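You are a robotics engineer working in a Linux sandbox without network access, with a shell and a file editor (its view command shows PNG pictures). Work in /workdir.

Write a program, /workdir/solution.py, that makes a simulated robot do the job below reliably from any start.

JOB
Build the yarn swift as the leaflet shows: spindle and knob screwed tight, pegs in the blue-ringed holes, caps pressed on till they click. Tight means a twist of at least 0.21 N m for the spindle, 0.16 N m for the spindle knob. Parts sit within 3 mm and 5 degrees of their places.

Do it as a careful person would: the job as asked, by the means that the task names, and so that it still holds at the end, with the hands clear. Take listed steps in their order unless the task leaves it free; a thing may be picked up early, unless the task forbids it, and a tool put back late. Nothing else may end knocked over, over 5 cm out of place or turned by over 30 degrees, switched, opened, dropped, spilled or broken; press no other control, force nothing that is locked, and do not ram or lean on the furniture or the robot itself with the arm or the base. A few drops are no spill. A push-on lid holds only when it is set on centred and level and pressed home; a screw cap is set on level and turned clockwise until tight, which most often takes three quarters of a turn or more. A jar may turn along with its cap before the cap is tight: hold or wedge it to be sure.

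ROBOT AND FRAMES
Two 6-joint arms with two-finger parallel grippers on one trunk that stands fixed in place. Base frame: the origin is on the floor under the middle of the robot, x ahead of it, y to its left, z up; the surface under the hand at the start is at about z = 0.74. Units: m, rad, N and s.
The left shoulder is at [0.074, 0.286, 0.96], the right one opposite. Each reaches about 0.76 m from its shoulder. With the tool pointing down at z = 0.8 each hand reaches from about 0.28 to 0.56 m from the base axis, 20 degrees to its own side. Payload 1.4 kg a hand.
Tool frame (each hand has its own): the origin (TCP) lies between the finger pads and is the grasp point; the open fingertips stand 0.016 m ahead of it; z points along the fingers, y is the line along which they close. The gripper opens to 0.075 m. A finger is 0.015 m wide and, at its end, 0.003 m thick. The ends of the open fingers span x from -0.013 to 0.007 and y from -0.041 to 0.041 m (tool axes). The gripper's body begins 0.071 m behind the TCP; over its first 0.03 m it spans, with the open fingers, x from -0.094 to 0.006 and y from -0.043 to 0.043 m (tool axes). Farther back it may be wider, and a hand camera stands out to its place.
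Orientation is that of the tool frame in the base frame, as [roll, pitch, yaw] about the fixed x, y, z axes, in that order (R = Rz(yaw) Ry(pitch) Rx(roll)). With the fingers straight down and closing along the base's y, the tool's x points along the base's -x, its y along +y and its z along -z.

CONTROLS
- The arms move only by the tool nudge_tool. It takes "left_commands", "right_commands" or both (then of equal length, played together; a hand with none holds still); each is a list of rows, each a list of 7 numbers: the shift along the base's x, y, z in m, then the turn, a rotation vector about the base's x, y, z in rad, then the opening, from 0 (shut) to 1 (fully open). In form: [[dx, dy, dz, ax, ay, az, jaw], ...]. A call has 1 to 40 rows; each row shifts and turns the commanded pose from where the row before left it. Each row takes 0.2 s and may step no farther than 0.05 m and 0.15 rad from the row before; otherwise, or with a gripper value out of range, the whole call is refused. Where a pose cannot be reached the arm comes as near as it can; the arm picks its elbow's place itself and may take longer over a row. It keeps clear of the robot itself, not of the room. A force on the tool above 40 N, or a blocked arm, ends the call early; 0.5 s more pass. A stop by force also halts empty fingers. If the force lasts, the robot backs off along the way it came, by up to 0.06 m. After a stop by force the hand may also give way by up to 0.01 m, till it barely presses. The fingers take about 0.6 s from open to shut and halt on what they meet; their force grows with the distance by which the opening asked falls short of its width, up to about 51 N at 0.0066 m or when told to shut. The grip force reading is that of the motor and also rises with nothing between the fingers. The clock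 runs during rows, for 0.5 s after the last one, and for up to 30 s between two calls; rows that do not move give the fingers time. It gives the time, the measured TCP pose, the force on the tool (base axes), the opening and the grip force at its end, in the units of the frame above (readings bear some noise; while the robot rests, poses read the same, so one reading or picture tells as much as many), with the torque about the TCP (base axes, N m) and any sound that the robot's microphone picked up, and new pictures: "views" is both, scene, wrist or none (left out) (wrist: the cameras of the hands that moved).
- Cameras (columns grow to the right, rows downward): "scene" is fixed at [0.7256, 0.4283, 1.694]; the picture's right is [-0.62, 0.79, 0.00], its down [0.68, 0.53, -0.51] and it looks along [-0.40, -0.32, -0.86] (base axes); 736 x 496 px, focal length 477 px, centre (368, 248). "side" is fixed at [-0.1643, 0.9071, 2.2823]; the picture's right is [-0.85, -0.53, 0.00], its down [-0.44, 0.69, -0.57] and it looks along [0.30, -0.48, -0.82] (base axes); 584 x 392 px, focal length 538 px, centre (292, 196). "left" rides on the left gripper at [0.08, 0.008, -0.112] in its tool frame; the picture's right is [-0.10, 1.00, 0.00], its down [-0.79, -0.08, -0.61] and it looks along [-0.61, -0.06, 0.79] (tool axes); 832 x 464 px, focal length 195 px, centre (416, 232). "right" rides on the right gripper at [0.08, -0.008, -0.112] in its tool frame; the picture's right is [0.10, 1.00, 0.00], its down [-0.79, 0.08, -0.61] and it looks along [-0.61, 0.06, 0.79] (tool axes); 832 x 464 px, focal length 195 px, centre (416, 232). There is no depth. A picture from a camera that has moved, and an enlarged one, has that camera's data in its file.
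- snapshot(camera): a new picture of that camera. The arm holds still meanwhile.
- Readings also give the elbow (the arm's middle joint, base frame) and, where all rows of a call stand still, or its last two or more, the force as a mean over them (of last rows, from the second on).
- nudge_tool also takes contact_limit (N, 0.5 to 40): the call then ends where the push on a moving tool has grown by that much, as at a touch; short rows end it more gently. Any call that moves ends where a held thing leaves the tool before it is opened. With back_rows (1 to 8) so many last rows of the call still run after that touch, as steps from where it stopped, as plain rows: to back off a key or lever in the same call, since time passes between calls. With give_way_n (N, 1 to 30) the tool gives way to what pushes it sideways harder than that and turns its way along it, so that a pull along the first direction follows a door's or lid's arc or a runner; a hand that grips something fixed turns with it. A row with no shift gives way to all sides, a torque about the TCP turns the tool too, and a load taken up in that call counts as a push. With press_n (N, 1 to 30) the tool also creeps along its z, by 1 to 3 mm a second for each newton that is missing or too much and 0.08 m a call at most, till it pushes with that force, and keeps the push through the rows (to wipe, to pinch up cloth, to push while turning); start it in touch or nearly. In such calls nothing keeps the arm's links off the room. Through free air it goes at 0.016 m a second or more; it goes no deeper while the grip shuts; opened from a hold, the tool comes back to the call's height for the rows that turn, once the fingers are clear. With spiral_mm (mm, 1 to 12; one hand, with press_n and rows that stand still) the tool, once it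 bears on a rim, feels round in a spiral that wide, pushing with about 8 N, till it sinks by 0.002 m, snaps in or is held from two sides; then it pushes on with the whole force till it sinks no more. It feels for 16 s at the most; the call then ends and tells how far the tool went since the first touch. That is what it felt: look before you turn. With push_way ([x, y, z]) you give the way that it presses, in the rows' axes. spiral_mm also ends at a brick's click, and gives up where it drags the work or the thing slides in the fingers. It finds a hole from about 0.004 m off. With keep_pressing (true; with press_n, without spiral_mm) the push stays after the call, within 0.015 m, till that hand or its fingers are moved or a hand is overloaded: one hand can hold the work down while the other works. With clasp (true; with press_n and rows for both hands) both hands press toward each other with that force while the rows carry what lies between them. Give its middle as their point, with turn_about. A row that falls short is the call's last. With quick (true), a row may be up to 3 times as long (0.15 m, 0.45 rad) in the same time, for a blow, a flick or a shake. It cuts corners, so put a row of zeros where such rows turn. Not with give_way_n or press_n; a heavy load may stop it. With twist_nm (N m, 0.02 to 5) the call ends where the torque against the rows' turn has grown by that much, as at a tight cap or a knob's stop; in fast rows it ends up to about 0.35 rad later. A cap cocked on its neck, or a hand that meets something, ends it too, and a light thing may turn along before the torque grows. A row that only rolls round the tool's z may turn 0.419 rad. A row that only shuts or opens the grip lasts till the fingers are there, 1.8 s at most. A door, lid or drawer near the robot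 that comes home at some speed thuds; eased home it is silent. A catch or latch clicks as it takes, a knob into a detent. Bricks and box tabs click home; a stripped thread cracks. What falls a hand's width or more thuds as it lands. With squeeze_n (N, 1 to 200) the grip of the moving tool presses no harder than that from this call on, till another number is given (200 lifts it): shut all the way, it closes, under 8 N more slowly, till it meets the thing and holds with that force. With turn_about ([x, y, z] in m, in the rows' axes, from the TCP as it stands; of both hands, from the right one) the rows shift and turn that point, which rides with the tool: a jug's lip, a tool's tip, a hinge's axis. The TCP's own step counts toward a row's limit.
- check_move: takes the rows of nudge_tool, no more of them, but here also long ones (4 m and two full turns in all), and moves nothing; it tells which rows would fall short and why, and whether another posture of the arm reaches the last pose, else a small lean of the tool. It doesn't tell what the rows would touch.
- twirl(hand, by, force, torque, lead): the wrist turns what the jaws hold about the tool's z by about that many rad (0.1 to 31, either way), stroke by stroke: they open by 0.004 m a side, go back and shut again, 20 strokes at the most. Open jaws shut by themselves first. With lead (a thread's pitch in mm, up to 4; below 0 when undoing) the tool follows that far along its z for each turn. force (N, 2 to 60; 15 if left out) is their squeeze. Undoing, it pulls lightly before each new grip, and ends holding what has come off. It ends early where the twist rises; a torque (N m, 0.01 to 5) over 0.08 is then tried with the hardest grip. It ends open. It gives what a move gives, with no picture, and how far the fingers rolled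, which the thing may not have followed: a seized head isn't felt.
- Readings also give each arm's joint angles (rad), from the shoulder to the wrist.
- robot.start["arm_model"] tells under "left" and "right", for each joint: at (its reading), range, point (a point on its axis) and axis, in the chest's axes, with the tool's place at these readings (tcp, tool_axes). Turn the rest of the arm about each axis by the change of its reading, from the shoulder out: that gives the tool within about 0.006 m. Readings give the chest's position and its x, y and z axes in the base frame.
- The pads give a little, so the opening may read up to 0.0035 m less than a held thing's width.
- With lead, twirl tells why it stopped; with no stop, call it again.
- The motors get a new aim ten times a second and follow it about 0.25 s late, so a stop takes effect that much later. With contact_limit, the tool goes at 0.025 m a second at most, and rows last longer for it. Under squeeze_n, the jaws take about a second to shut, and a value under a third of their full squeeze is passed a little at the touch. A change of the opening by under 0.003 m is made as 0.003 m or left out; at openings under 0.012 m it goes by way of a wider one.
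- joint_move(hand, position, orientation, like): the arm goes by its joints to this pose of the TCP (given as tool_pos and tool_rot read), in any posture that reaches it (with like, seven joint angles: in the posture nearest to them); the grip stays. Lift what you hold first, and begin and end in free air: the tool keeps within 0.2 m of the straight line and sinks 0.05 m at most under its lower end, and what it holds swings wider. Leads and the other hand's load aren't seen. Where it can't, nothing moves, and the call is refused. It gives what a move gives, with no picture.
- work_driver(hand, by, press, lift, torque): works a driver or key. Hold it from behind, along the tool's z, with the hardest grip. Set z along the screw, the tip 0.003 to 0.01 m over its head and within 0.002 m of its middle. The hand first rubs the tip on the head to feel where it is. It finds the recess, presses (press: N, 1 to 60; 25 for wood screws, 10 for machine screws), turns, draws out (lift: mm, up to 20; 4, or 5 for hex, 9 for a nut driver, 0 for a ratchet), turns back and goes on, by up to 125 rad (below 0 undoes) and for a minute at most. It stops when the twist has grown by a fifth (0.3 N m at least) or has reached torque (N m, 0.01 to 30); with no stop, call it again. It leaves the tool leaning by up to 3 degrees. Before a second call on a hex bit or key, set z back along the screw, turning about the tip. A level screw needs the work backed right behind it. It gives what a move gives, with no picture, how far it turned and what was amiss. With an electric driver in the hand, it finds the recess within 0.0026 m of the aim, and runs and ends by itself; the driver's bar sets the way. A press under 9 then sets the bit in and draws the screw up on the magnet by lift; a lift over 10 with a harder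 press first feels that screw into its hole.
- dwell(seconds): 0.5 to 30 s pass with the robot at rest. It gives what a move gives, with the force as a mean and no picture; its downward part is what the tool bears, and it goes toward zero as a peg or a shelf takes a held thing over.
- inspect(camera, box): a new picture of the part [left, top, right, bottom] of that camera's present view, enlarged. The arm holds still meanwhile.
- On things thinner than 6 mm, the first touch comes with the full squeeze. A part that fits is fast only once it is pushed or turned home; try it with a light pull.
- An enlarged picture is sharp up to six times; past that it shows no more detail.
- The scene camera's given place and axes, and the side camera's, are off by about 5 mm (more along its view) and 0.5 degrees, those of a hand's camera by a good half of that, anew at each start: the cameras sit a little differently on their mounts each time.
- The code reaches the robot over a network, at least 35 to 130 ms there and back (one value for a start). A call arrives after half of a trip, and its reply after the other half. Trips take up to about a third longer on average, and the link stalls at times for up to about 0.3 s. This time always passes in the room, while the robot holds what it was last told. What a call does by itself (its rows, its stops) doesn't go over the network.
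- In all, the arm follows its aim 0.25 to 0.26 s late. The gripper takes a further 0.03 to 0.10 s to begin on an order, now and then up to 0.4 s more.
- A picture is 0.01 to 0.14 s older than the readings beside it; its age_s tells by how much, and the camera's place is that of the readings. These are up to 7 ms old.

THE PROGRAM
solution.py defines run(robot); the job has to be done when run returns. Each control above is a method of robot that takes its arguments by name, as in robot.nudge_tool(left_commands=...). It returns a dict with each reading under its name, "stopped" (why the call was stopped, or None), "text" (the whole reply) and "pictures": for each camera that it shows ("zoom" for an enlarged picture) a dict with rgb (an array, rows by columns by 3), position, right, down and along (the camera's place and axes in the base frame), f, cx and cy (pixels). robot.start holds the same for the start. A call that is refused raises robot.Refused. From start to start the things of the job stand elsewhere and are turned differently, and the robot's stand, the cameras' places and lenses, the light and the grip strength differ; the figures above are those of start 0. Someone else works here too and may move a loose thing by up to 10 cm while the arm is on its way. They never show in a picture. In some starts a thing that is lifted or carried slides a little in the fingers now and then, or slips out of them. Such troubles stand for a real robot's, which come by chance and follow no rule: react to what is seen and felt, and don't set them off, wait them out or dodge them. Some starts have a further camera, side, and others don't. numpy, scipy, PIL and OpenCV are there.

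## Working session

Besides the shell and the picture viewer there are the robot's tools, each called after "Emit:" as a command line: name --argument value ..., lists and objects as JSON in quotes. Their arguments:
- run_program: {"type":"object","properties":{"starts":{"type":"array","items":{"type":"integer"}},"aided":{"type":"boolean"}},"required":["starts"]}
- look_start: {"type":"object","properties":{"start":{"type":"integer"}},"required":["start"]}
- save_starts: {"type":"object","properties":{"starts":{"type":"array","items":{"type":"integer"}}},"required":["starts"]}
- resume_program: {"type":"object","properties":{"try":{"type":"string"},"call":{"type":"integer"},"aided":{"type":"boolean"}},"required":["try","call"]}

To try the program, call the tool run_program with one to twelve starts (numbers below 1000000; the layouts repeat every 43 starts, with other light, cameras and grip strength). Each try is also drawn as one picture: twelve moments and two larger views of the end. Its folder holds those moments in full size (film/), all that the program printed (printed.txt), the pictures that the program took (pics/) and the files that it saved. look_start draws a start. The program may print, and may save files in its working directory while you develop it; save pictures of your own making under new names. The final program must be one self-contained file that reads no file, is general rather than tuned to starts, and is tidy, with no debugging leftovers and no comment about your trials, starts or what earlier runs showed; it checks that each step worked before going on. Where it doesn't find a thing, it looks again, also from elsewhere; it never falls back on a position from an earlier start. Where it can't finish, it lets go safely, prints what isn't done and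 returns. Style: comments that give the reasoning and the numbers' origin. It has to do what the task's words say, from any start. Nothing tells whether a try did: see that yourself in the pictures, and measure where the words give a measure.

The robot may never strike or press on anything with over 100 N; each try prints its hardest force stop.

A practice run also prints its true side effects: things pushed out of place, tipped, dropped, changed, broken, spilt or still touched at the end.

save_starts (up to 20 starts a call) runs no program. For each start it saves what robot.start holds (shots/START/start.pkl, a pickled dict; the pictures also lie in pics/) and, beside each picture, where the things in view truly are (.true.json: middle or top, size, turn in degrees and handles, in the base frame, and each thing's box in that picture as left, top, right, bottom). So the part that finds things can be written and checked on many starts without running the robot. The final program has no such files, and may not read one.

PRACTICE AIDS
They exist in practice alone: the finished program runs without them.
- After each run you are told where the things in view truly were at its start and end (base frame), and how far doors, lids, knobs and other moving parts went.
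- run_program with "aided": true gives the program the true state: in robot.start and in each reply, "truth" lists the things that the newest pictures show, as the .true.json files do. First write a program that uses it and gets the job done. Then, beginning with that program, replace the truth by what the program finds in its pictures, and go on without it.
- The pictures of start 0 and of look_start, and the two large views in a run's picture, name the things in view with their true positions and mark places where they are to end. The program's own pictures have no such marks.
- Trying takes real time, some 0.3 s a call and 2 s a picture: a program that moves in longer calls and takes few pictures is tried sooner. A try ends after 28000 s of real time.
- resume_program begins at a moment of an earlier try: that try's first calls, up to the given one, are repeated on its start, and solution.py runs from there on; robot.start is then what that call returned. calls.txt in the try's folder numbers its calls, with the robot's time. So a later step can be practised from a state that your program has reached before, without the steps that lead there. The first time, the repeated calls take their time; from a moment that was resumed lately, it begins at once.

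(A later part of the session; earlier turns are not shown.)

Emit:
run_program --starts '[38,39,40,41,42,75,76,100,111,135]'

```text
start 38: the program ran to its end; ended at 1453 s after 1065 calls; force stops 0; side effects: none; picture: runs/042_start38/film.png
truly, at the start (base frame, m): pale swift foot middle [0.365, 0.14, 0.759], turned -90.0 degrees; dark swift foot middle [0.37, 0.475, 0.768], turned 0.0 degrees; nylon bush middle [0.201, -0.189, 0.754], turned 27.0 degrees; pale swift arm middle [0.437, 0.546, 0.766], turned -3.0 degrees; dark swift arm middle [0.37, 0.403, 0.766], turned 0.0 degrees; skein peg middle [0.44, -0.12, 0.808], turned -90.0 degrees; skein peg middle [0.44, -0.17, 0.808], turned -90.0 degrees; skein peg middle [0.44, -0.22, 0.808], turned -90.0 degrees; skein peg middle [0.44, -0.27, 0.808], turned -90.0 degrees; spindle middle [0.27, -0.253, 0.76], turned -170.0 degrees; spindle knob middle [0.257, -0.335, 0.751], turned -112.0 degrees; peg cap middle [0.37, -0.125, 0.758], turned -90.0 degrees; peg cap middle [0.37, -0.19, 0.758], turned -90.0 degrees; peg cap middle [0.395, -0.24, 0.758], turned 50.0 degrees; peg cap middle [0.305, -0.165, 0.758], turned -90.0 degrees; peg rack middle [0.33, -0.195, 0.752], turned -90.0 degrees
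truly, at the end (base frame, m): pale swift foot middle [0.355, 0.067, 0.759], turned -89.0 degrees; dark swift foot middle [0.355, 0.067, 0.752], turned 2.0 degrees; nylon bush middle [0.355, 0.067, 0.788], turned -59.0 degrees; pale swift arm middle [0.355, 0.068, 0.804], turned -44.0 degrees; dark swift arm middle [0.354, 0.067, 0.804], turned 46.0 degrees; skein peg middle [0.248, 0.172, 0.858], turned -43.0 degrees; skein peg middle [0.457, 0.176, 0.858], turned -27.0 degrees; skein peg middle [0.251, -0.041, 0.858], turned -44.0 degrees; skein peg middle [0.463, -0.037, 0.858], turned -58.0 degrees; spindle middle [0.355, 0.067, 0.795], turned -152.0 degrees; spindle knob middle [0.355, 0.067, 0.826], turned -76.0 degrees; peg cap middle [0.248, 0.172, 0.919], turned -46.0 degrees; peg cap middle [0.251, -0.041, 0.919], turned -43.0 degrees; peg cap middle [0.463, -0.037, 0.919], turned 93.0 degrees; peg cap middle [0.457, 0.176, 0.919], turned 0.0 degrees; bar rest middle [0.37, 0.475, 0.748], turned -90.0 degrees
The swift is built.

start 39: the program ran to its end; ended at 1491 s after 1086 calls; force stops 0; side effects: none; picture: runs/042_start39/film.png
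truly, at the start (base frame, m): pale swift foot middle [0.365, -0.01, 0.759], turned -90.0 degrees; dark swift foot middle [0.37, 0.325, 0.768], turned 0.0 degrees; nylon bush middle [0.213, -0.272, 0.754], turned 57.0 degrees; pale swift arm middle [0.432, 0.407, 0.766], turned -175.0 degrees; dark swift arm middle [0.37, 0.253, 0.766], turned 0.0 degrees; skein peg middle [0.44, -0.27, 0.808], turned -90.0 degrees; skein peg middle [0.44, -0.32, 0.808], turned -90.0 degrees; skein peg middle [0.44, -0.37, 0.808], turned -90.0 degrees; skein peg middle [0.44, -0.42, 0.808], turned -90.0 degrees; spindle middle [0.312, -0.364, 0.76], turned 97.0 degrees; spindle knob middle [0.224, -0.489, 0.751], turned -61.0 degrees; peg cap middle [0.37, -0.275, 0.758], turned -90.0 degrees; peg cap middle [0.37, -0.34, 0.758], turned -90.0 degrees; peg cap middle [0.513, -0.44, 0.75], turned 25.0 degrees; peg cap middle [0.305, -0.315, 0.758], turned -90.0 degrees; peg rack middle [0.33, -0.345, 0.752], turned -90.0 degrees
truly, at the end (base frame, m): pale swift foot middle [0.363, -0.01, 0.759], turned -90.0 degrees; dark swift foot middle [0.364, -0.01, 0.752], turned 0.0 degrees; nylon bush middle [0.364, -0.01, 0.788], turned -20.0 degrees; pale swift arm middle [0.364, -0.01, 0.804], turned 135.0 degrees; dark swift arm middle [0.363, -0.01, 0.804], turned 44.0 degrees; skein peg middle [0.469, -0.116, 0.858], turned -77.0 degrees; skein peg middle [0.47, 0.095, 0.858], turned -60.0 degrees; skein peg middle [0.256, -0.115, 0.858], turned -47.0 degrees; skein peg middle [0.258, 0.097, 0.858], turned -16.0 degrees; spindle middle [0.363, -0.01, 0.795], turned -42.0 degrees; spindle knob middle [0.363, -0.01, 0.826], turned 71.0 degrees; peg cap middle [0.258, 0.097, 0.919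], turned -47.0 degrees; peg cap middle [0.256, -0.115, 0.919], turned -33.0 degrees; peg cap middle [0.469, -0.116, 0.919], turned 72.0 degrees; peg cap middle [0.47, 0.095, 0.919], turned 31.0 degrees; peg rack middle [0.329, -0.345, 0.752], turned -90.0 degrees
The swift is built.

start 40: the program ran to its end; ended at 1529 s after 1100 calls; force stops 0; side effects: none; picture: runs/042_start40/film.png
truly, at the start (base frame, m): pale swift foot middle [0.411, 0.196, 0.759], turned 179.0 degrees; dark swift foot middle [0.42, 0.475, 0.768], turned 0.0 degrees; nylon bush middle [0.274, -0.109, 0.754], turned 175.0 degrees; pale swift arm middle [0.42, 0.547, 0.766], turned 0.0 degrees; dark swift arm middle [0.42, 0.403, 0.766], turned 0.0 degrees; skein peg middle [0.49, -0.12, 0.808], turned -90.0 degrees; skein peg middle [0.49, -0.17, 0.808], turned -90.0 degrees; skein peg middle [0.49, -0.22, 0.808], turned -90.0 degrees; skein peg middle [0.49, -0.27, 0.808], turned -90.0 degrees; spindle middle [0.289, -0.318, 0.755], turned -54.0 degrees; spindle knob middle [0.327, -0.232, 0.759], turned -54.0 degrees; peg cap middle [0.234, -0.184, 0.756], turned -21.0 degrees; peg cap middle [0.402, -0.191, 0.758], turned 92.0 degrees; peg cap middle [0.529, -0.328, 0.75], turned 5.0 degrees; peg cap middle [0.355, -0.165, 0.758], turned -90.0 degrees; peg rack middle [0.38, -0.195, 0.752], turned -90.0 degrees
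truly, at the end (base frame, m): pale swift foot middle [0.39, 0.07, 0.759], turned -128.0 degrees; dark swift foot middle [0.39, 0.069, 0.752], turned -38.0 degrees; nylon bush middle [0.39, 0.07, 0.788], turned 168.0 degrees; pale swift arm middle [0.39, 0.07, 0.804], turned -83.0 degrees; dark swift arm middle [0.39, 0.07, 0.804], turned 8.0 degrees; skein peg middle [0.371, 0.218, 0.858], turned -8.0 degrees; skein peg middle [0.241, 0.049, 0.858], turned -64.0 degrees; skein peg middle [0.409, -0.079, 0.858], turned 107.0 degrees; skein peg middle [0.539, 0.09, 0.858], turned -97.0 degrees; spindle middle [0.39, 0.07, 0.795], turned -8.0 degrees; spindle knob middle [0.39, 0.07, 0.826], turned -13.0 degrees; peg cap middle [0.371, 0.218, 0.919], turned 51.0 degrees; peg cap middle [0.241, 0.049, 0.919], turned 131.0 degrees; peg cap middle [0.539, 0.09, 0.919], turned 17.0 degrees; peg cap middle [0.409, -0.079, 0.919], turned -72.0 degrees; bar rest middle [0.42, 0.475, 0.748], turned -90.0 degrees
The swift is built.

start 41: the program ran to its end; ended at 1549 s after 1137 calls; force stops 0; side effects: none; picture: runs/042_start41/film.png
truly, at the start (base frame, m): pale swift foot middle [0.435, 0.175, 0.759], turned -14.0 degrees; dark swift foot middle [0.47, 0.475, 0.768], turned 0.0 degrees; nylon bush middle [0.297, -0.102, 0.754], turned 69.0 degrees; pale swift arm middle [0.47, 0.547, 0.766], turned 0.0 degrees; dark swift arm middle [0.47, 0.403, 0.766], turned 0.0 degrees; skein peg middle [0.54, -0.12, 0.808], turned -90.0 degrees; skein peg middle [0.54, -0.17, 0.808], turned -90.0 degrees; skein peg middle [0.54, -0.22, 0.808], turned -90.0 degrees; skein peg middle [0.54, -0.27, 0.808], turned -90.0 degrees; spindle middle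 [0.381, -0.231, 0.76], turned 30.0 degrees; spindle knob middle [0.428, -0.339, 0.751], turned 162.0 degrees; peg cap middle [0.495, -0.182, 0.758], turned 46.0 degrees; peg cap middle [0.4, -0.178, 0.758], turned 77.0 degrees; peg cap middle [0.482, -0.247, 0.758], turned 89.0 degrees; peg cap middle [0.282, -0.27, 0.755], turned 71.0 degrees; peg rack middle [0.43, -0.195, 0.752], turned -90.0 degrees
truly, at the end (base frame, m): pale swift foot middle [0.388, 0.082, 0.759], turned -40.0 degrees; dark swift foot middle [0.388, 0.082, 0.752], turned 51.0 degrees; nylon bush middle [0.388, 0.082, 0.788], turned 73.0 degrees; pale swift arm middle [0.388, 0.082, 0.804], turned 5.0 degrees; dark swift arm middle [0.388, 0.082, 0.804], turned -85.0 degrees; skein peg middle [0.239, 0.069, 0.858], turned -40.0 degrees; skein peg middle [0.402, -0.067, 0.858], turned -70.0 degrees; skein peg middle [0.537, 0.095, 0.858], turned -69.0 degrees; skein peg middle [0.374, 0.231, 0.858], turned -40.0 degrees; spindle middle [0.388, 0.082, 0.795], turned 173.0 degrees; spindle knob middle [0.388, 0.082, 0.826], turned -134.0 degrees; peg cap middle [0.402, -0.067, 0.919], turned 110.0 degrees; peg cap middle [0.374, 0.231, 0.919], turned 128.0 degrees; peg cap middle [0.239, 0.069, 0.919], turned 110.0 degrees; peg cap middle [0.537, 0.095, 0.919], turned 168.0 degrees; bar rest middle [0.47, 0.475, 0.748], turned -90.0 degrees
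The swift is built.

start 42: the program ran to its end; ended at 1415 s after 1034 calls; force stops 0; side effects: none; picture: runs/042_start42/film.png
truly, at the start (base frame, m): pale swift foot middle [0.365, -0.06, 0.759], turned -90.0 degrees; dark swift foot middle [0.37, 0.275, 0.768], turned 0.0 degrees; nylon bush middle [0.223, -0.333, 0.754], turned 107.0 degrees; pale swift arm middle [0.376, 0.406, 0.75], turned 3.0 degrees; dark swift arm middle [0.37, 0.203, 0.766], turned 0.0 degrees; skein peg middle [0.44, -0.32, 0.808], turned -90.0 degrees; skein peg middle [0.44, -0.37, 0.808], turned -90.0 degrees; skein peg middle [0.44, -0.42, 0.808], turned -90.0 degrees; skein peg middle [0.44, -0.47, 0.808], turned -90.0 degrees; spindle middle [0.257, -0.574, 0.752], turned 115.0 degrees; spindle knob middle [0.202, -0.455, 0.759], turned -54.0 degrees; peg cap middle [0.37, -0.325, 0.758], turned -90.0 degrees; peg cap middle [0.37, -0.39, 0.758], turned -90.0 degrees; peg cap middle [0.386, -0.494, 0.758], turned 30.0 degrees; peg cap middle [0.305, -0.365, 0.758], turned -90.0 degrees; peg rack middle [0.33, -0.395, 0.752], turned -90.0 degrees
truly, at the end (base frame, m): pale swift foot middle [0.368, -0.061, 0.759], turned -91.0 degrees; dark swift foot middle [0.368, -0.061, 0.752], turned 0.0 degrees; pale swift arm middle [0.368, -0.061, 0.804], turned -47.0 degrees; dark swift arm middle [0.368, -0.061, 0.804], turned 43.0 degrees; skein peg middle [0.26, -0.163, 0.858], turned -33.0 degrees; skein peg middle [0.265, 0.048, 0.858], turned -15.0 degrees; skein peg middle [0.471, -0.17, 0.858], turned -62.0 degrees; skein peg middle [0.477, 0.042, 0.858], turned -84.0 degrees; spindle middle [0.368, -0.061, 0.795], turned 110.0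 degrees; spindle knob middle [0.368, -0.061, 0.826], turned -74.0 degrees; peg cap middle [0.265, 0.048, 0.919], turned -47.0 degrees; peg cap middle [0.26, -0.163, 0.919], turned -31.0 degrees; peg cap middle [0.477, 0.042, 0.919], turned -11.0 degrees; peg cap middle [0.471, -0.17, 0.919], turned -89.0 degrees; peg rack middle [0.329, -0.395, 0.752], turned -90.0 degrees; bar rest middle [0.37, 0.275, 0.748], turned -90.0 degrees
The swift is built.

start 75: the program ran to its end; ended at 1428 s after 1076 calls; force stops 0; side effects: none; picture: runs/042_start75/film.png
truly, at the start (base frame, m): pale swift foot middle [0.415, 0.04, 0.759], turned -90.0 degrees; dark swift foot middle [0.42, 0.375, 0.768], turned 0.0 degrees; nylon bush middle [0.295, -0.271, 0.754], turned -75.0 degrees; pale swift arm middle [0.42, 0.447, 0.766], turned 0.0 degrees; dark swift arm middle [0.42, 0.303, 0.766], turned 0.0 degrees; skein peg middle [0.49, -0.22, 0.808], turned -90.0 degrees; skein peg middle [0.49, -0.27, 0.808], turned -90.0 degrees; skein peg middle [0.49, -0.32, 0.808], turned -90.0 degrees; skein peg middle [0.49, -0.37, 0.808], turned -90.0 degrees; spindle middle [0.342, -0.426, 0.752], turned 78.0 degrees; spindle knob middle [0.252, -0.424, 0.757], turned 7.0 degrees; peg cap middle [0.42, -0.225, 0.758], turned -90.0 degrees; peg cap middle [0.369, -0.267, 0.758], turned 115.0 degrees; peg cap middle [0.43, -0.403, 0.755], turned -23.0 degrees; peg cap middle [0.23, -0.324, 0.755], turned -147.0 degrees; peg rack middle [0.38, -0.295, 0.752], turned -90.0 degrees
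truly, at the end (base frame, m): pale swift foot middle [0.372, -0.016, 0.759], turned -87.0 degrees; dark swift foot middle [0.372, -0.016, 0.752], turned 3.0 degrees; nylon bush middle [0.372, -0.016, 0.788], turned -57.0 degrees; pale swift arm middle [0.372, -0.016, 0.804], turned -41.0 degrees; dark swift arm middle [0.372, -0.016, 0.804], turned 48.0 degrees; skein peg middle [0.473, 0.095, 0.858], turned -28.0 degrees; skein peg middle [0.272, -0.127, 0.858], turned -89.0 degrees; skein peg middle [0.485, -0.115, 0.858], turned -81.0 degrees; skein peg middle [0.26, 0.084, 0.858], turned -30.0 degrees; spindle middle [0.372, -0.016, 0.795], turned 20.0 degrees; spindle knob middle [0.372, -0.016, 0.826], turned 123.0 degrees; peg cap middle [0.26, 0.084, 0.919], turned -28.0 degrees; peg cap middle [0.272, -0.127, 0.919], turned 160.0 degrees; peg cap middle [0.473, 0.095, 0.919], turned 112.0 degrees; peg cap middle [0.485, -0.115, 0.919], turned 120.0 degrees; bar rest middle [0.42, 0.375, 0.748], turned -90.0 degrees
The swift is built.

start 76: the program ran to its end; ended at 1441 s after 1068 calls; force stops 0; side effects: none; picture: runs/042_start76/film.png
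truly, at the start (base frame, m): pale swift foot middle [0.415, -0.06, 0.759], turned -90.0 degrees; dark swift foot middle [0.42, 0.275, 0.768], turned 0.0 degrees; nylon bush middle [0.238, -0.362, 0.754], turned 84.0 degrees; pale swift arm middle [0.474, 0.394, 0.758], turned -6.0 degrees; dark swift arm middle [0.42, 0.203, 0.766], turned 0.0 degrees; skein peg middle [0.49, -0.32, 0.808], turned -90.0 degrees; skein peg middle [0.49, -0.37, 0.808], turned -90.0 degrees; skein peg middle [0.49, -0.42, 0.808], turned -90.0 degrees; skein peg middle [0.49, -0.47, 0.808], turned -90.0 degrees; spindle middle [0.321, -0.391, 0.76], turned 72.0 degrees; spindle knob middle [0.251, -0.526, 0.751], turned 109.0 degrees; peg cap middle [0.42, -0.325, 0.758], turned -90.0 degrees; peg cap middle [0.373, -0.379, 0.758], turned 30.0 degrees; peg cap middle [0.43, -0.52, 0.75], turned -91.0 degrees; peg cap middle [0.281, -0.298, 0.758], turned -178.0 degrees; peg rack middle [0.38, -0.395, 0.752], turned -90.0 degrees
truly, at the end (base frame, m): pale swift foot middle [0.374, -0.023, 0.759], turned -91.0 degrees; dark swift foot middle [0.374, -0.023, 0.752], turned -1.0 degrees; nylon bush middle [0.374, -0.023, 0.788], turned -115.0 degrees; pale swift arm middle [0.373, -0.023, 0.804], turned -46.0 degrees; dark swift arm middle [0.373, -0.023, 0.804], turned 43.0 degrees; skein peg middle [0.477, -0.132, 0.858], turned -90.0 degrees; skein peg middle [0.483, 0.08, 0.858], turned 86.0 degrees; skein peg middle [0.264, -0.126, 0.858], turned -68.0 degrees; skein peg middle [0.269, 0.085, 0.858], turned -40.0 degrees; spindle middle [0.374, -0.023, 0.795], turned -167.0 degrees; spindle knob middle [0.374, -0.023, 0.826], turned -128.0 degrees; peg cap middle [0.483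, 0.08, 0.919], turned 115.0 degrees; peg cap middle [0.477, -0.132, 0.919], turned 81.0 degrees; peg cap middle [0.264, -0.126, 0.919], turned -26.0 degrees; peg cap middle [0.269, 0.085, 0.919], turned 170.0 degrees; peg rack middle [0.379, -0.395, 0.752], turned -90.0 degrees
The swift is built.

start 100: the program ran to its end; ended at 1475 s after 1059 calls; force stops 0; side effects: none; picture: runs/042_start100/film.png
truly, at the start (base frame, m): pale swift foot middle [0.415, -0.06, 0.759], turned -90.0 degrees; dark swift foot middle [0.42, 0.275, 0.768], turned 0.0 degrees; nylon bush middle [0.266, -0.376, 0.754], turned -106.0 degrees; pale swift arm middle [0.445, 0.368, 0.766], turned -178.0 degrees; dark swift arm middle [0.42, 0.203, 0.766], turned 0.0 degrees; skein peg middle [0.49, -0.32, 0.808], turned -90.0 degrees; skein peg middle [0.49, -0.37, 0.808], turned -90.0 degrees; skein peg middle [0.49, -0.42, 0.808], turned -90.0 degrees; skein peg middle [0.49, -0.47, 0.808], turned -90.0 degrees; spindle middle [0.341, -0.555, 0.752], turned -124.0 degrees; spindle knob middle [0.246, -0.457, 0.759], turned -159.0 degrees; peg cap middle [0.42, -0.325, 0.758], turned -90.0 degrees; peg cap middle [0.42, -0.39, 0.758], turned -90.0 degrees; peg cap middle [0.48, -0.542, 0.75], turned -78.0 degrees; peg cap middle [0.366, -0.392, 0.758], turned -43.0 degrees; bar rest middle [0.42, 0.275, 0.748], turned -90.0 degrees
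truly, at the end (base frame, m): pale swift foot middle [0.379, -0.043, 0.759], turned -180.0 degrees; dark swift foot middle [0.379, -0.042, 0.752], turned -89.0 degrees; nylon bush middle [0.379, -0.043, 0.788], turned -43.0 degrees; pale swift arm middle [0.379, -0.043, 0.804], turned 45.0 degrees; dark swift arm middle [0.379, -0.043, 0.804], turned -44.0 degrees; skein peg middle [0.485, 0.062, 0.858], turned -4.0 degrees; skein peg middle [0.273, -0.148, 0.858], turned -46.0 degrees; skein peg middle [0.272, 0.061, 0.858], turned -29.0 degrees; skein peg middle [0.486, -0.148, 0.858], turned -58.0 degrees; spindle middle [0.379, -0.043, 0.795], turned -111.0 degrees; spindle knob middle [0.379, -0.043, 0.826], turned -65.0 degrees; peg cap middle [0.486, -0.148, 0.919], turned -54.0 degrees; peg cap middle [0.273, -0.148, 0.919], turned -17.0 degrees; peg cap middle [0.485, 0.062, 0.919], turned -19.0 degrees; peg cap middle [0.272, 0.061, 0.919], turned 60.0 degrees; peg rack middle [0.38, -0.395, 0.752], turned -90.0 degrees
The swift is built.

start 111: the program ran to its end; ended at 1426 s after 1082 calls; force stops 0; side effects: none; picture: runs/042_start111/film.png
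truly, at the start (base frame, m): pale swift foot middle [0.465, 0.04, 0.759], turned -90.0 degrees; dark swift foot middle [0.47, 0.375, 0.768], turned 0.0 degrees; nylon bush middle [0.293, -0.237, 0.754], turned -50.0 degrees; pale swift arm middle [0.528, 0.522, 0.75], turned 156.0 degrees; dark swift arm middle [0.47, 0.303, 0.766], turned 0.0 degrees; skein peg middle [0.54, -0.22, 0.808], turned -90.0 degrees; skein peg middle [0.54, -0.27, 0.808], turned -90.0 degrees; skein peg middle [0.54, -0.32, 0.808], turned -90.0 degrees; skein peg middle [0.54, -0.37, 0.808], turned -90.0 degrees; spindle middle [0.424, -0.375, 0.76], turned 114.0 degrees; spindle knob middle [0.338, -0.365, 0.759], turned -131.0 degrees; peg cap middle [0.47, -0.225, 0.758], turned -90.0 degrees; peg cap middle [0.47, -0.29, 0.758], turned -90.0 degrees; peg cap middle [0.611, -0.347, 0.75], turned -162.0 degrees; peg cap middle [0.415, -0.288, 0.758], turned 44.0 degrees; bar rest middle [0.47, 0.375, 0.748], turned -90.0 degrees
truly, at the end (base frame, m): pale swift foot middle [0.39, -0.008, 0.759], turned -93.0 degrees; dark swift foot middle [0.39, -0.008, 0.752], turned -1.0 degrees; nylon bush middle [0.39, -0.008, 0.788], turned -40.0 degrees; pale swift arm middle [0.39, -0.008, 0.804], turned 133.0 degrees; dark swift arm middle [0.39, -0.008, 0.804], turned 44.0 degrees; skein peg middle [0.493, -0.117, 0.858], turned -78.0 degrees; skein peg middle [0.499, 0.096, 0.858], turned -45.0 degrees; skein peg middle [0.282, -0.111, 0.858], turned -78.0 degrees; skein peg middle [0.288, 0.101, 0.858], turned -16.0 degrees; spindle middle [0.39, -0.008, 0.795], turned -37.0 degrees; spindle knob middle [0.39, -0.008, 0.826], turned -59.0 degrees; peg cap middle [0.493, -0.117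, 0.919], turned -47.0 degrees; peg cap middle [0.282, -0.111, 0.919], turned -34.0 degrees; peg cap middle [0.499, 0.096, 0.919], turned -121.0 degrees; peg cap middle [0.288, 0.101, 0.919], turned 133.0 degrees; bar rest middle [0.47, 0.375, 0.748], turned -90.0 degrees
The swift is built.

start 135: the program ran to its end; ended at 1394 s after 1052 calls; force stops 0; side effects: none; picture: runs/042_start135/film.png
truly, at the start (base frame, m): pale swift foot middle [0.415, 0.04, 0.759], turned -90.0 degrees; dark swift foot middle [0.42, 0.375, 0.768], turned 0.0 degrees; nylon bush middle [0.246, -0.267, 0.754], turned -72.0 degrees; pale swift arm middle [0.452, 0.504, 0.757], turned 4.0 degrees; dark swift arm middle [0.42, 0.303, 0.766], turned 0.0 degrees; skein peg middle [0.49, -0.22, 0.808], turned -90.0 degrees; skein peg middle [0.49, -0.27, 0.808], turned -90.0 degrees; skein peg middle [0.49, -0.32, 0.808], turned -90.0 degrees; skein peg middle [0.49, -0.37, 0.808], turned -90.0 degrees; spindle middle [0.295, -0.386, 0.76], turned 19.0 degrees; spindle knob middle [0.373, -0.426, 0.751], turned 64.0 degrees; peg cap middle [0.42, -0.225, 0.758], turned -90.0 degrees; peg cap middle [0.42, -0.29, 0.758], turned -90.0 degrees; peg cap middle [0.521, -0.419, 0.75], turned -116.0 degrees; peg cap middle [0.342, -0.288, 0.758], turned -88.0 degrees; peg rack middle [0.38, -0.295, 0.752], turned -90.0 degrees
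truly, at the end (base frame, m): pale swift foot middle [0.393, -0.005, 0.759], turned 6.0 degrees; dark swift foot middle [0.393, -0.005, 0.752], turned -83.0 degrees; nylon bush middle [0.393, -0.005, 0.788], turned -94.0 degrees; pale swift arm middle [0.392, -0.006, 0.804], turned -128.0 degrees; dark swift arm middle [0.393, -0.006, 0.804], turned -39.0 degrees; skein peg middle [0.51, -0.1, 0.858], turned -68.0 degrees; skein peg middle [0.485, 0.112, 0.858], turned -53.0 degrees; skein peg middle [0.3, -0.123, 0.858], turned -54.0 degrees; skein peg middle [0.276, 0.088, 0.858], turned -24.0 degrees; spindle knob middle [0.393, -0.005, 0.826], turned 169.0 degrees; peg cap middle [0.276, 0.088, 0.919], turned -41.0 degrees; peg cap middle [0.3, -0.123, 0.919], turned -38.0 degrees; peg cap middle [0.51, -0.1, 0.919], turned -77.0 degrees; peg cap middle [0.485, 0.112, 0.919], turned -113.0 degrees; bar rest middle [0.42, 0.375, 0.748], turned -90.0 degrees; peg rack middle [0.379, -0.295, 0.752], turned -90.0 degrees
The swift is built.
```

```bash
cd /workdir; cmp solution.py keep/solution_042.py && echo same; for d in runs/042_start*; do echo "== $d"; cat $d/printed.txt | head -20; done; ls runs/042_start38; head -5 runs/042_start38/calls.txt | cut -c1-400; grep -n "twirl" runs/042_start38/calls.txt | cut -c1-400
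```

```text
same
== runs/042_start100
The swift is built.
== runs/042_start111
The swift is built.
== runs/042_start135
The swift is built.
== runs/042_start38
The swift is built.
== runs/042_start39
The swift is built.
== runs/042_start40
The swift is built.
== runs/042_start41
The swift is built.
== runs/042_start42
The swift is built.
== runs/042_start75
The swift is built.
== runs/042_start76
The swift is built.
calls.txt
film
film.png
pics
printed.txt
solution.py
1 3.9 s nudge_tool
2 7.7 s nudge_tool
3 7.8 s snapshot
4 10.8 s nudge_tool
5 10.9 s snapshot
```

View /workdir/runs/042_start38/film.png

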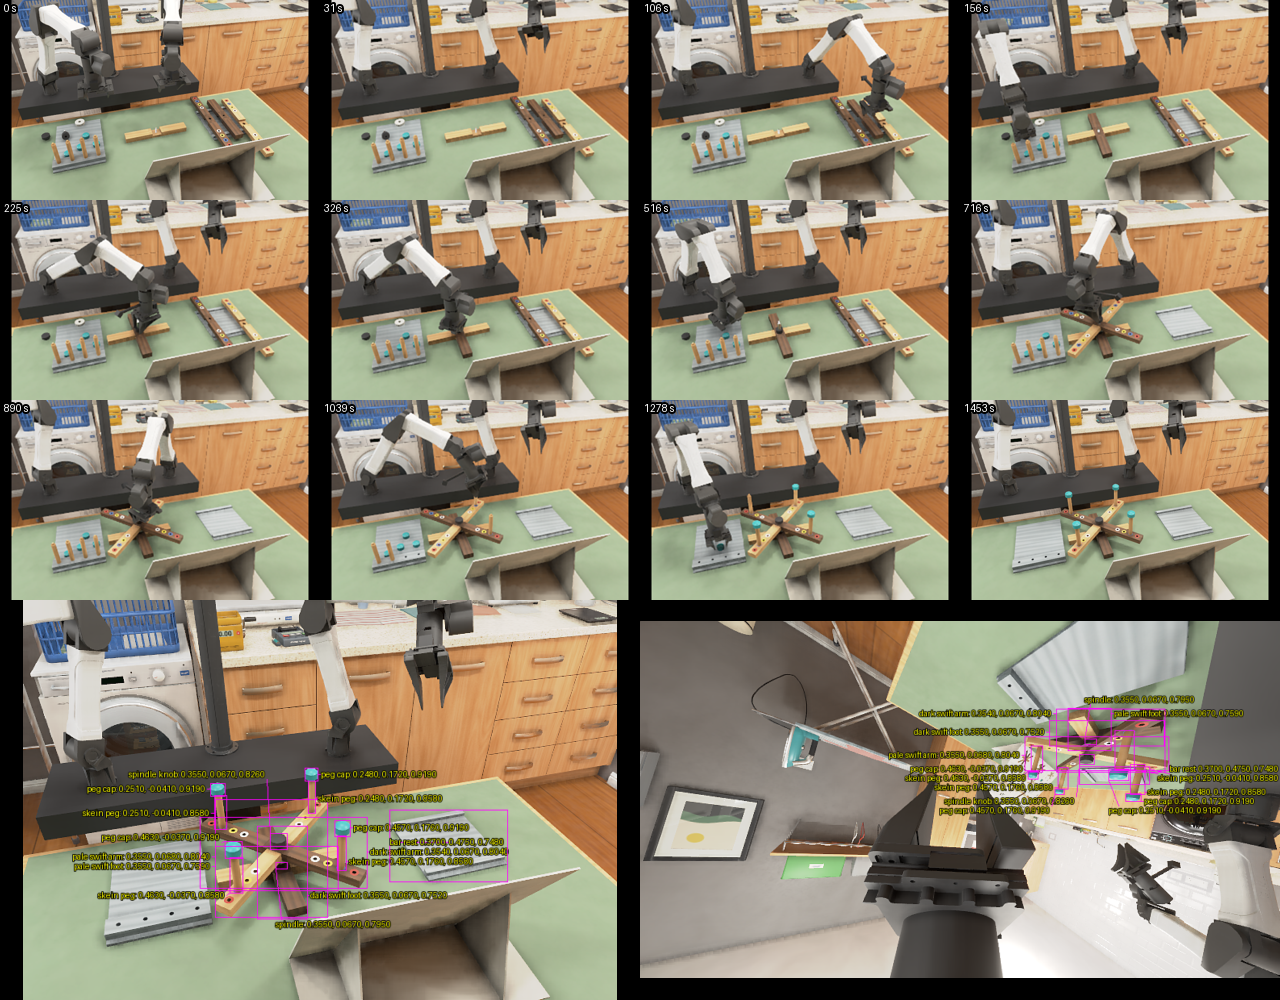

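```bash
cd /workdir && ls runs/042_start38/film runs/042_start38/pics | head -30; python3 - <<'E'
from PIL import Image, ImageDraw
import glob
S=[38,39,40,41,42,75,76,100,111,135]
ims=[]
for s in S:
    f=sorted(glob.glob(f'runs/042_start{s}/pics/*scene*.png'))[-1]
    print(f, len(glob.glob(f'runs/042_start{s}/pics/*.png')))
    im=Image.open(f).convert('RGB'); ImageDraw.Draw(im).text((5,5),str(s),fill='red'); ims.append(im)
w,h=ims[0].size
for k in range(2):
    sheet=Image.new('RGB',(w*3,h*2))
    for i,im in enumerate(ims[5*k:5*k+5]): sheet.paste(im.resize((w,h)),(w*(i%3),h*(i//3)))
    sheet.save(f'/tmp/ends{k}.png')
E
grep -n "def screw" -A75 src/k_fitting.py | head -150
```

```text
runs/042_start38/film:
00_0s.png
01_31s.png
02_106s.png
03_156s.png
04_225s.png
05_326s.png
06_516s.png
07_716s.png
08_890s.png
09_1039s.png
10_1278s.png
11_1453s.png

runs/042_start38/pics:
000_left.json
000_left.png
000_right.json
000_right.png
000_scene.json
000_scene.png
000_side.json
000_side.png
004_scene.json
004_scene.png
006_left.json
006_left.png
009_left.json
009_left.png
012_left.json
runs/042_start38/pics/004_scene.png 430
runs/042_start39/pics/786_scene.png 444
runs/042_start40/pics/004_scene.png 448
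runs/042_start41/pics/965_scene.png 477
runs/042_start42/pics/004_scene.png 418
runs/042_start75/pics/145_scene.png 445
runs/042_start76/pics/004_scene.png 423
runs/042_start100/pics/004_scene.png 432
runs/042_start111/pics/143_scene.png 442
runs/042_start135/pics/004_scene.png 416
273:def screw_on(bench, body, goal):
274-    """Set a part on its thread, and tighten it with the hand that has the longer stroke there."""
275-    if is_on(body, goal, goal.catch + 2 * MM) and all(arm.held is not body for arm in bench.arms):
276-        clear_hands(bench)
277-        body.attach(goal.target)
278-        to_go = height_over(body, goal) - 2 * MM
279-    else:
280-        arm, to_go = fetch(bench, body, goal), goal.catch
281-        if not insert(bench, arm, goal):
282-            return
283-        ease(arm, goal)
284-        let_go(arm, goal.target)
285-    arm, stroke = max(((arm, free_stroke(bench, arm, body, goal)) for arm in bench.arms),
286-                      key=lambda choice: len(choice[1]) - norm(choice[0].hand.p - body.p))
287-    if len(stroke) < 3:
288-        raise Trouble(f"no room to turn the {body.name}")
289-    park(bench, bench.other(arm))
290-    arm.opening = 2 * body.shape.high[0] + 0.012
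291-    bench.travel(arm, arm.joints_for(backed_off(stroke[0], body.shape.high[2])))
292-    tighten(bench, arm, body, goal, to_go)
293-
294-
295-# ---------------------------------------------------------------- working on the caps that sit on their pegs
296-
297-# The hand's pose is given from the cap's place, in the base frame's axes.
298-CapGrip = collections.namedtuple("CapGrip", "cost arm cap hand opening")
299-
300-
301-def cap_grip(bench, arm, cap, obstacles=()):
302-    """The best way for this arm to take hold of a cap on its peg, clear of these further obstacles."""
303-    holds = np.array([hold for hold in grips(CAP)[0] if hold[2, 2] < -0.7])
304-    poses = cap.T @ spins(CAP) @ holds[:, None]
305-    # Jaws that close along the cap's way round keep its peg from leaning when they turn the cross.
306-    outward = np.abs(poses[..., :3, 1] @ unit((cap.p - cap.parent.parent.p) * [1, 1, 0]))
307-    stances = Stances(arm, poses, 3 * outward, [CAP_WIDTH] * len(holds), [*bench.obstacles(arm, [cap]), *obstacles], 0.04, (0.007,))
308-    cost, hand, opening = min((stances.best(hold) for hold in range(len(holds))), key=lambda best: best[0])
309-    return CapGrip(cost, arm, cap, shifted(hand, -cap.p), opening)
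310-
311-
312-def take_cap(bench, way):
313-    """Shut the fingers on a cap as planned. Returns the hand's pose in the cap's frame."""
314-    cost, arm, cap, hand, opening = way
315-    if cost == np.inf:
316-        raise Trouble("the caps are out of reach")
317-    arm.opening = opening
318-    bench.travel(arm, arm.joints_for(backed_off(shifted(hand, cap.p), 0.04)))
319-    for height in (0.02, 0):
320-        look_at_swift(bench, arm, cap.parent if cap.play is None else cap)
321-        arm.line(backed_off(shifted(hand, cap.p), height))
322-    if norm(arm.hand.p - cap.p - hand[:3, 3]) > 1 * MM:
323-        arm.line(shifted(hand, cap.p))
324-    print(f"at cap {off(arm.hand.T, shifted(hand, cap.p))}", end=" ")  #dbg
325-    arm.jaws(0)
326-    print(f"width {arm.width / MM:.1f}")  #dbg
327-    if abs(arm.width - CAP_WIDTH) > 0.005:
328-        raise Trouble("the fingers missed the cap")
329-    return inv(cap.T) @ arm.hand.T
330-
331-
332-def lead_and_leave(bench, arm, cap, hold):
333-    """Lead the cross level and to its place by this cap, slowly, and let go."""
334-    set_right(cap.parent)
335-    arm.line(cap.T @ hold, 0.08, press=0)
336-    print(f"led {off(arm.hand.T, cap.T @ hold)}", end=" ")  #dbg
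337-    leave_cap(bench, arm)
338-
339-
340-def bear_down(bench, arms, force):
341-    """Press with so many newtons a hand for half a second, and ease off again.
342-
343-    That is done in one call, since a call that ends with an arm so far behind its command counts as blocked.
344-    """
345-    shares = np.r_[1:7, 6, 6, 5:-1:-1][:, None] / 6
346-    drive(bench.robot, {arm: arm.aim + shares * arm.spring(arm.q, -Z * force, PAD) for arm in arms})
347-
348-
```

```bash
cd /workdir && sed -n 175,272p src/k_fitting.py; sed -n 348,460p src/k_fitting.py; python3 - <<'E'
from PIL import Image, ImageDraw
import glob
S=[39,40,41,42,75,76,100,111,135]
ims=[]
for s in S:
    f=sorted(glob.glob(f'runs/042_start{s}/film/*.png'))[-1]
    im=Image.open(f).convert('RGB'); print(im.size); ImageDraw.Draw(im).text((5,5),str(s),fill='red'); ims.append(im)
w,h=600,400
sheet=Image.new('RGB',(w*3,h*3))
for i,im in enumerate(ims): sheet.paste(im.resize((w,h)),(w*(i%3),h*(i//3)))
sheet.save('/tmp/ends.png')
E
```

```text
        if not bench.astir(arm):
            break
        arm.jaws(0)
        arm.loosen()
    arm.jaws(0.04)
    arm.rise(0.04)
    bench.wait_till_still(arm)


def fit_part(bench, body, goal):
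    """Fit a part that drops into its place, and look whether it stays there."""
    if not is_on(body, goal, 3 * MM) or any(arm.held is body for arm in bench.arms):
        arm = fetch(bench, body, goal)
        if not insert(bench, arm, goal):
            return
        ease(arm, goal)
        if any(thing.shape is CAP and thing.rides_on(body) for thing in bench.things):
            body.attach(goal.target)
            leave_cap(bench, arm)
        else:
            let_go(arm, goal.target)
        body.put(seat_of(body, goal))
        body.play = spread(0.4, 1.5, 1, 1.5)
        look_at_swift(bench, arm, body)
        print(f"SEATED? {body.name} {off(body.T, seat_of(body, goal))}")  #dbg
    # A peg's height shows badly, and the press on its cap will send it home.
    if is_on(body, goal, (6 if body.shape is PEG else 3) * MM):
        body.attach(goal.target)
        build_in(body, goal)


def twist_of(arm):
    """The twist on a screw: the lesser of what the roll joint's spring tells, less its friction, and the reading."""
    return min((arm.aim - arm.q - friction(arm.q))[5] * STIFFNESS[5], arm.reply[arm.side + "_ft_torque"][2])


def free_stroke(bench, arm, body, goal):
    """The hand's poses, 15 degrees apart, through the longest turn that it has room for on the screw's head."""
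    hold = pose(Z * (12 if body.shape is SPINDLE else 17) * MM, DOWN) @ pose(-PAD)
    poses = shifted(goal.T, Z * max(0, height_over(body, goal))) @ spins(body.shape) @ hold
    stances = Stances(arm, poses[None], 0, [width_of(body.shape, hold)], bench.obstacles(arm, [body]), 0.01, (0.006,))
    return poses[stances.stroke()]


def turn(arm, stroke, goal, far):
    """One stroke: one move if the seat is far. Near it the twist is read every 15 degrees, then every 3."""
    arm.steer([arm.joints_for(stroke[0])], press=12)
    path = [arm.joints_for(shifted(T, -Z * PITCH * i / 24)) for i, T in enumerate(stroke)]
    if far:
        arm.steer(path[1:], 0.8, press=12)
    else:
        steps, done = np.vstack([np.linspace(a, b, 5, endpoint=False) for a, b in zip(path, path[1:])]), 0
        while done + 5 < len(steps) and twist_of(arm) < goal.twist:
            done += 5 if twist_of(arm) < 0.12 else 1
            arm.steer([steps[done]], 0.8, press=12)
            print(f"{twist_of(arm) * 100:.0f}", end=" ")  #dbg
    twist = twist_of(arm)
    print(f"twist {twist:.2f}")  #dbg
    arm.steer([arm.q], press=0)
    return twist


def tighten(bench, arm, body, goal, to_go):
    """Turn a part down its thread, stroke by stroke, till it is tight. It has at least so far to go.

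    The hand bears down with 12 N all the while. That gives the feet some 0.5 N m of hold on the mat: enough
    to tighten against, and they would slip before a thread came to harm.
    """
    width, twist = 2 * body.shape.high[0], None
    for number in range(60):
        # A look is needed where the part wasn't felt or the feet may have slipped, and else at every third stroke.
        if twist is None or twist > 0.15 or number % 3 == 0:
            body.put(shifted(goal.T, Z * np.clip(height_over(body, goal), 0, goal.catch)))
            body.play = spread(0.1, 1.5, 0.1, 1)
            look_at_swift(bench, arm, body, 0.25 if twist is None else 0)
        # A twist that comes while the part is still high is a jam, not the seat.
        if twist and twist >= goal.twist and min(to_go, height_over(body, goal)) < 2 * MM:
            print(f"TIGHT h {height_over(body, goal) / MM:.1f} to go {to_go / MM:.1f}")  #dbg
            build_in(body, goal)
            return arm.rise(0.06)
        stroke = free_stroke(bench, arm, body, goal)
        if len(stroke) < 3:
            raise Trouble(f"no room to turn the {body.name}")
        now = np.argmax(stroke[:, :3, 0] @ arm.hand.T[:3, 0])
        if not number:
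            arm.line(stroke[now])
        arm.steer([arm.joints_for(T) for T in stroke[now::-1]])
        print(f"stroke {number} h {height_over(body, goal) / MM:.1f} hand {off(arm.hand.T, stroke[0]).split(' |')[0]}) yaw {yaw_of(goal.T) / DEG:.0f}", end=" ")  #dbg
        arm.jaws(0)
        twist = turn(arm, stroke, goal, to_go > 1.2 * MM) if abs(arm.width - width) < 0.005 else None
        if twist is not None and twist < goal.twist:
            advance = PITCH * (len(stroke) - 1) / 24
            to_go -= advance
            body.put(shifted(body.T, -Z * advance))
        arm.jaws(width + 0.012)
    raise Trouble(f"the {body.name} didn't become tight")



def press_home(bench, cap):
    """Press a loose cap down, ever harder, till it is heard to snap.

    Pressed alone it would rock the cross by 4 degrees and set the capped pegs swinging. So the other hand
    presses the opposite cap at the same time, if it can get there.
    """
    review(bench, cap)
    opposite, = (thing for thing in bench.things if thing.shape is CAP and thing is not cap and thing.parent.parent is cap.parent.parent)
    teams = []
    for arm in bench.arms:
        first = cap_grip(bench, arm, cap)
        in_the_way = arm.outline(arm.joints_for(shifted(first.hand, cap.p)))
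        teams += [[first], [first, cap_grip(bench, bench.other(arm), opposite, in_the_way)]]
    team = min(teams, key=lambda team: sum(way.cost for way in team) + 100 * (len(team) < 2))
    print("team", [(way.arm.side[0], round(way.cost, 1).item(), round(angle(way.hand[:3, 2], -Z) / DEG)) for way in team])  #dbg
    holds = [take_cap(bench, way) for way in team]
    loose, listener = [way.cap for way in team if way.cap.play is not None], team[0].arm
    listener.sounds = ""
    try:
        for force in (18, 22, 26):
            if listener.sounds.count("snap") < len(loose):
                bear_down(bench, [way.arm for way in team], force)
                print(f"press {force}", *(off(way.arm.hand.T, way.cap.T @ hold) for way, hold in zip(team, holds)))  #dbg
    finally:
        for snapped in loose[:listener.sounds.count("snap")]:
            snapped.local, snapped.play = shifted(snapped.local, -Z * SNAP), None
    for way in team[:-1]:
        way.arm.steer([way.arm.q], press=0)
        leave_cap(bench, way.arm)
    lead_and_leave(bench, team[-1].arm, team[-1].cap, holds[-1])


def square_cross(bench, cross):
    """Look the finished swift over. If the cross has spun or a peg has wedged askew, lead it back by a cap. True if all is well.

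    From afar a peg's lean is measured to 1.5 degrees.
    """
    for part, share in review(bench, cross).items():
        if share < 0.35:
            raise Lost(part)
    caps = [thing for thing in bench.things if thing.shape is CAP]
    askew = [cap for cap in caps if angle(cap.axis, Z) > 3 * DEG or height_over(cap.parent, cap.parent.goal) > 3 * MM]
    print(f"CROSS {spun_by(cross) / DEG:.1f}", [round(angle(cap.axis, Z) / DEG, 1) for cap in caps])  #dbg
    if abs(spun_by(cross)) < 1.5 * DEG and not askew:
        return True
    way = min((cap_grip(bench, arm, cap) for arm in bench.arms for cap in askew or caps), key=lambda way: way.cost)
    lead_and_leave(bench, way.arm, way.cap, take_cap(bench, way))
    return False
(640, 400)
(640, 400)
(640, 400)
(640, 400)
(640, 400)
(640, 400)
(640, 400)
(640, 400)
(640, 400)
```

View /tmp/ends.png

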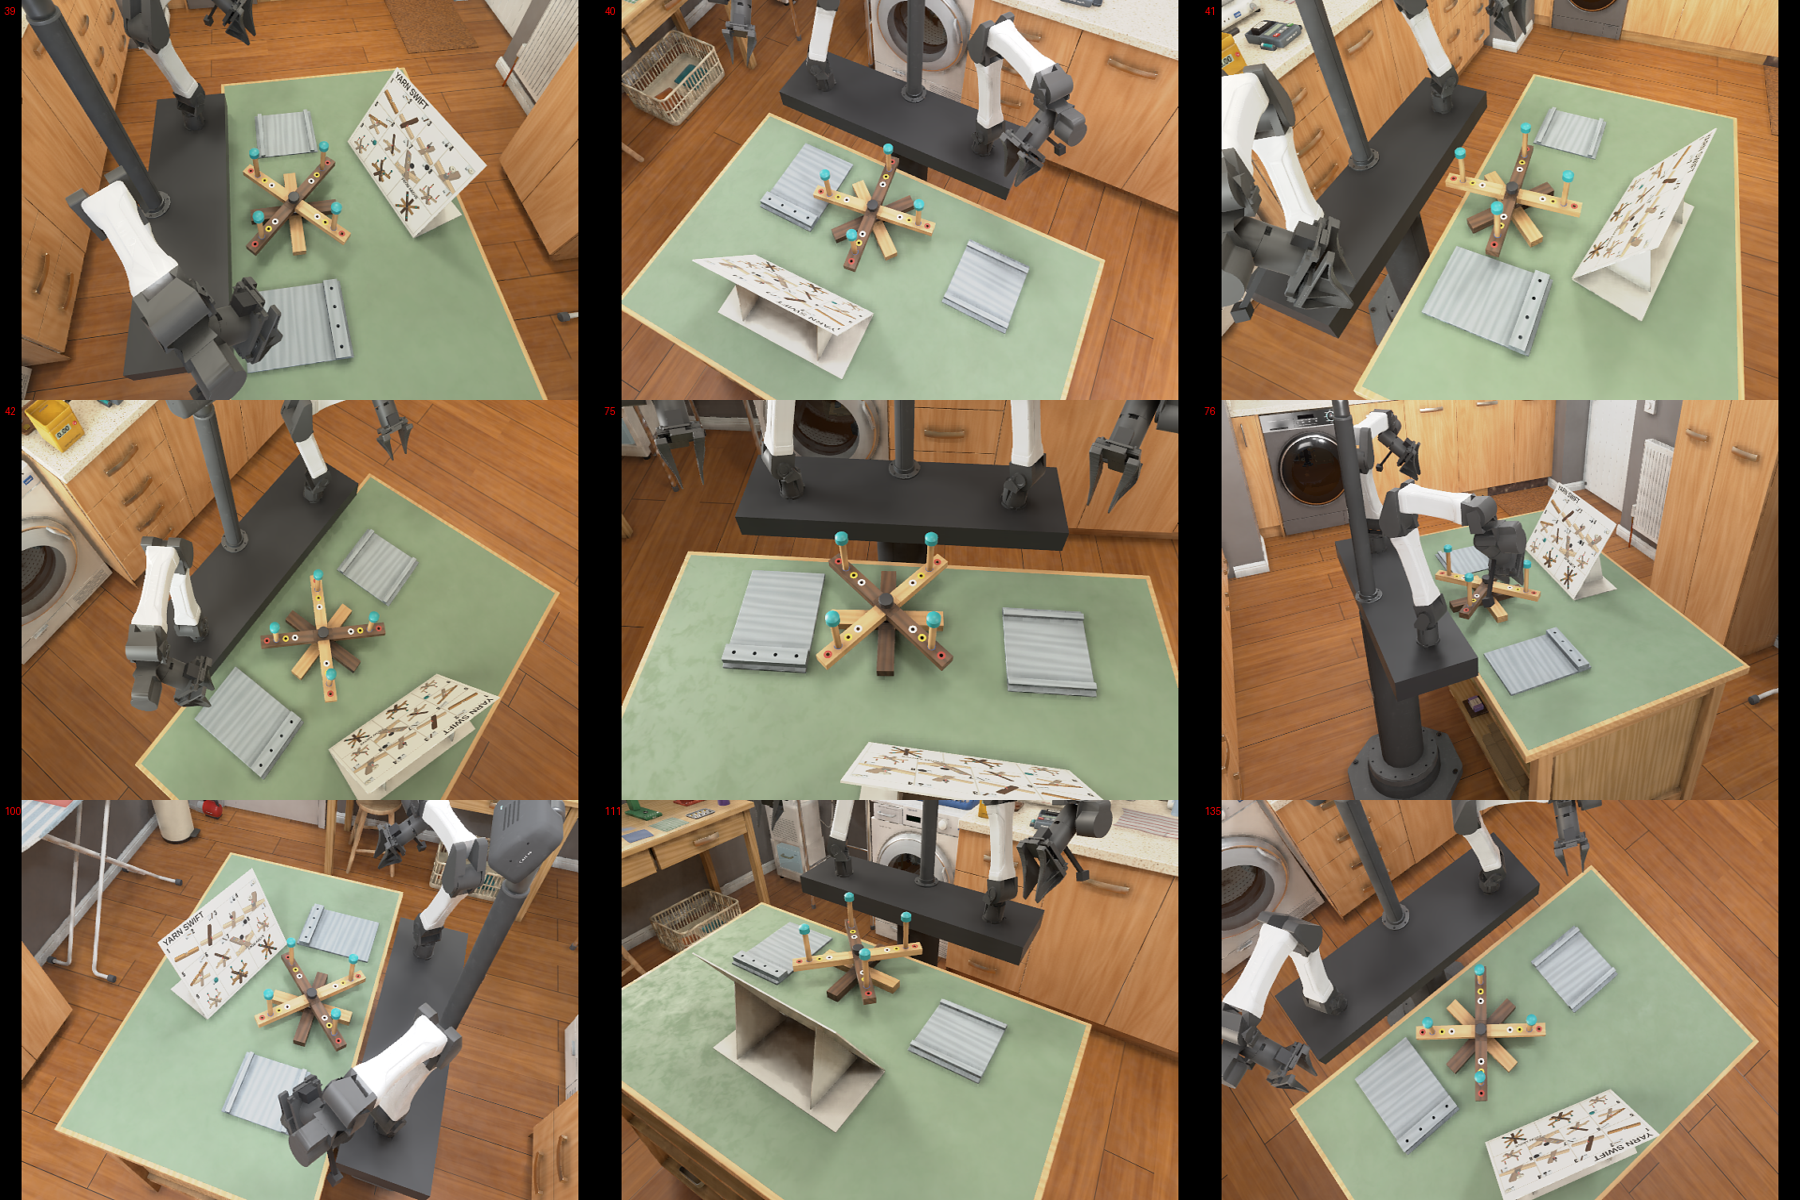

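```bash
cd /workdir && for s in 38 39 40 41 42 75 76 100 111 135; do echo $s $(ls runs/042_start$s/pics | grep scene.png | tr '\n' ' '); done; grep -n '"scene"' src/*.py; python3 - <<'E'
from PIL import Image, ImageDraw
import glob
ims=[]
for s in (39,41,75,111):
    for f in sorted(glob.glob(f'runs/042_start{s}/pics/*scene*.png'))[2:]:
        im=Image.open(f).convert('RGB'); ImageDraw.Draw(im).text((5,5),f[9:],fill='red'); ims.append(im)
w,h=736,496
n=len(ims)
sheet=Image.new('RGB',(w*2,h*((n+1)//2)))
for i,im in enumerate(ims): sheet.paste(im.resize((w,h)),(w*(i%2),h*(i//2)))
sheet.save('/tmp/mid.png'); print(n)
E
```

```text
38 000_scene.png 004_scene.png
39 000_scene.png 004_scene.png 786_scene.png
40 000_scene.png 004_scene.png
41 000_scene.png 004_scene.png 965_scene.png
42 000_scene.png 004_scene.png
75 000_scene.png 004_scene.png 038_scene.png 145_scene.png
76 000_scene.png 004_scene.png
100 000_scene.png 004_scene.png
111 000_scene.png 004_scene.png 143_scene.png
135 000_scene.png 004_scene.png
src/g_bench.py:142:        names = sorted(("scene", self.other(arm).side), key=worth)[-count:]
src/h_survey.py:116:    pictures = [bench.picture("scene")]
src/j_hands.py:45:    pictures = [bench.picture(arm.side).keep() for arm in bench.arms] + [bench.picture("scene")]
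5
```

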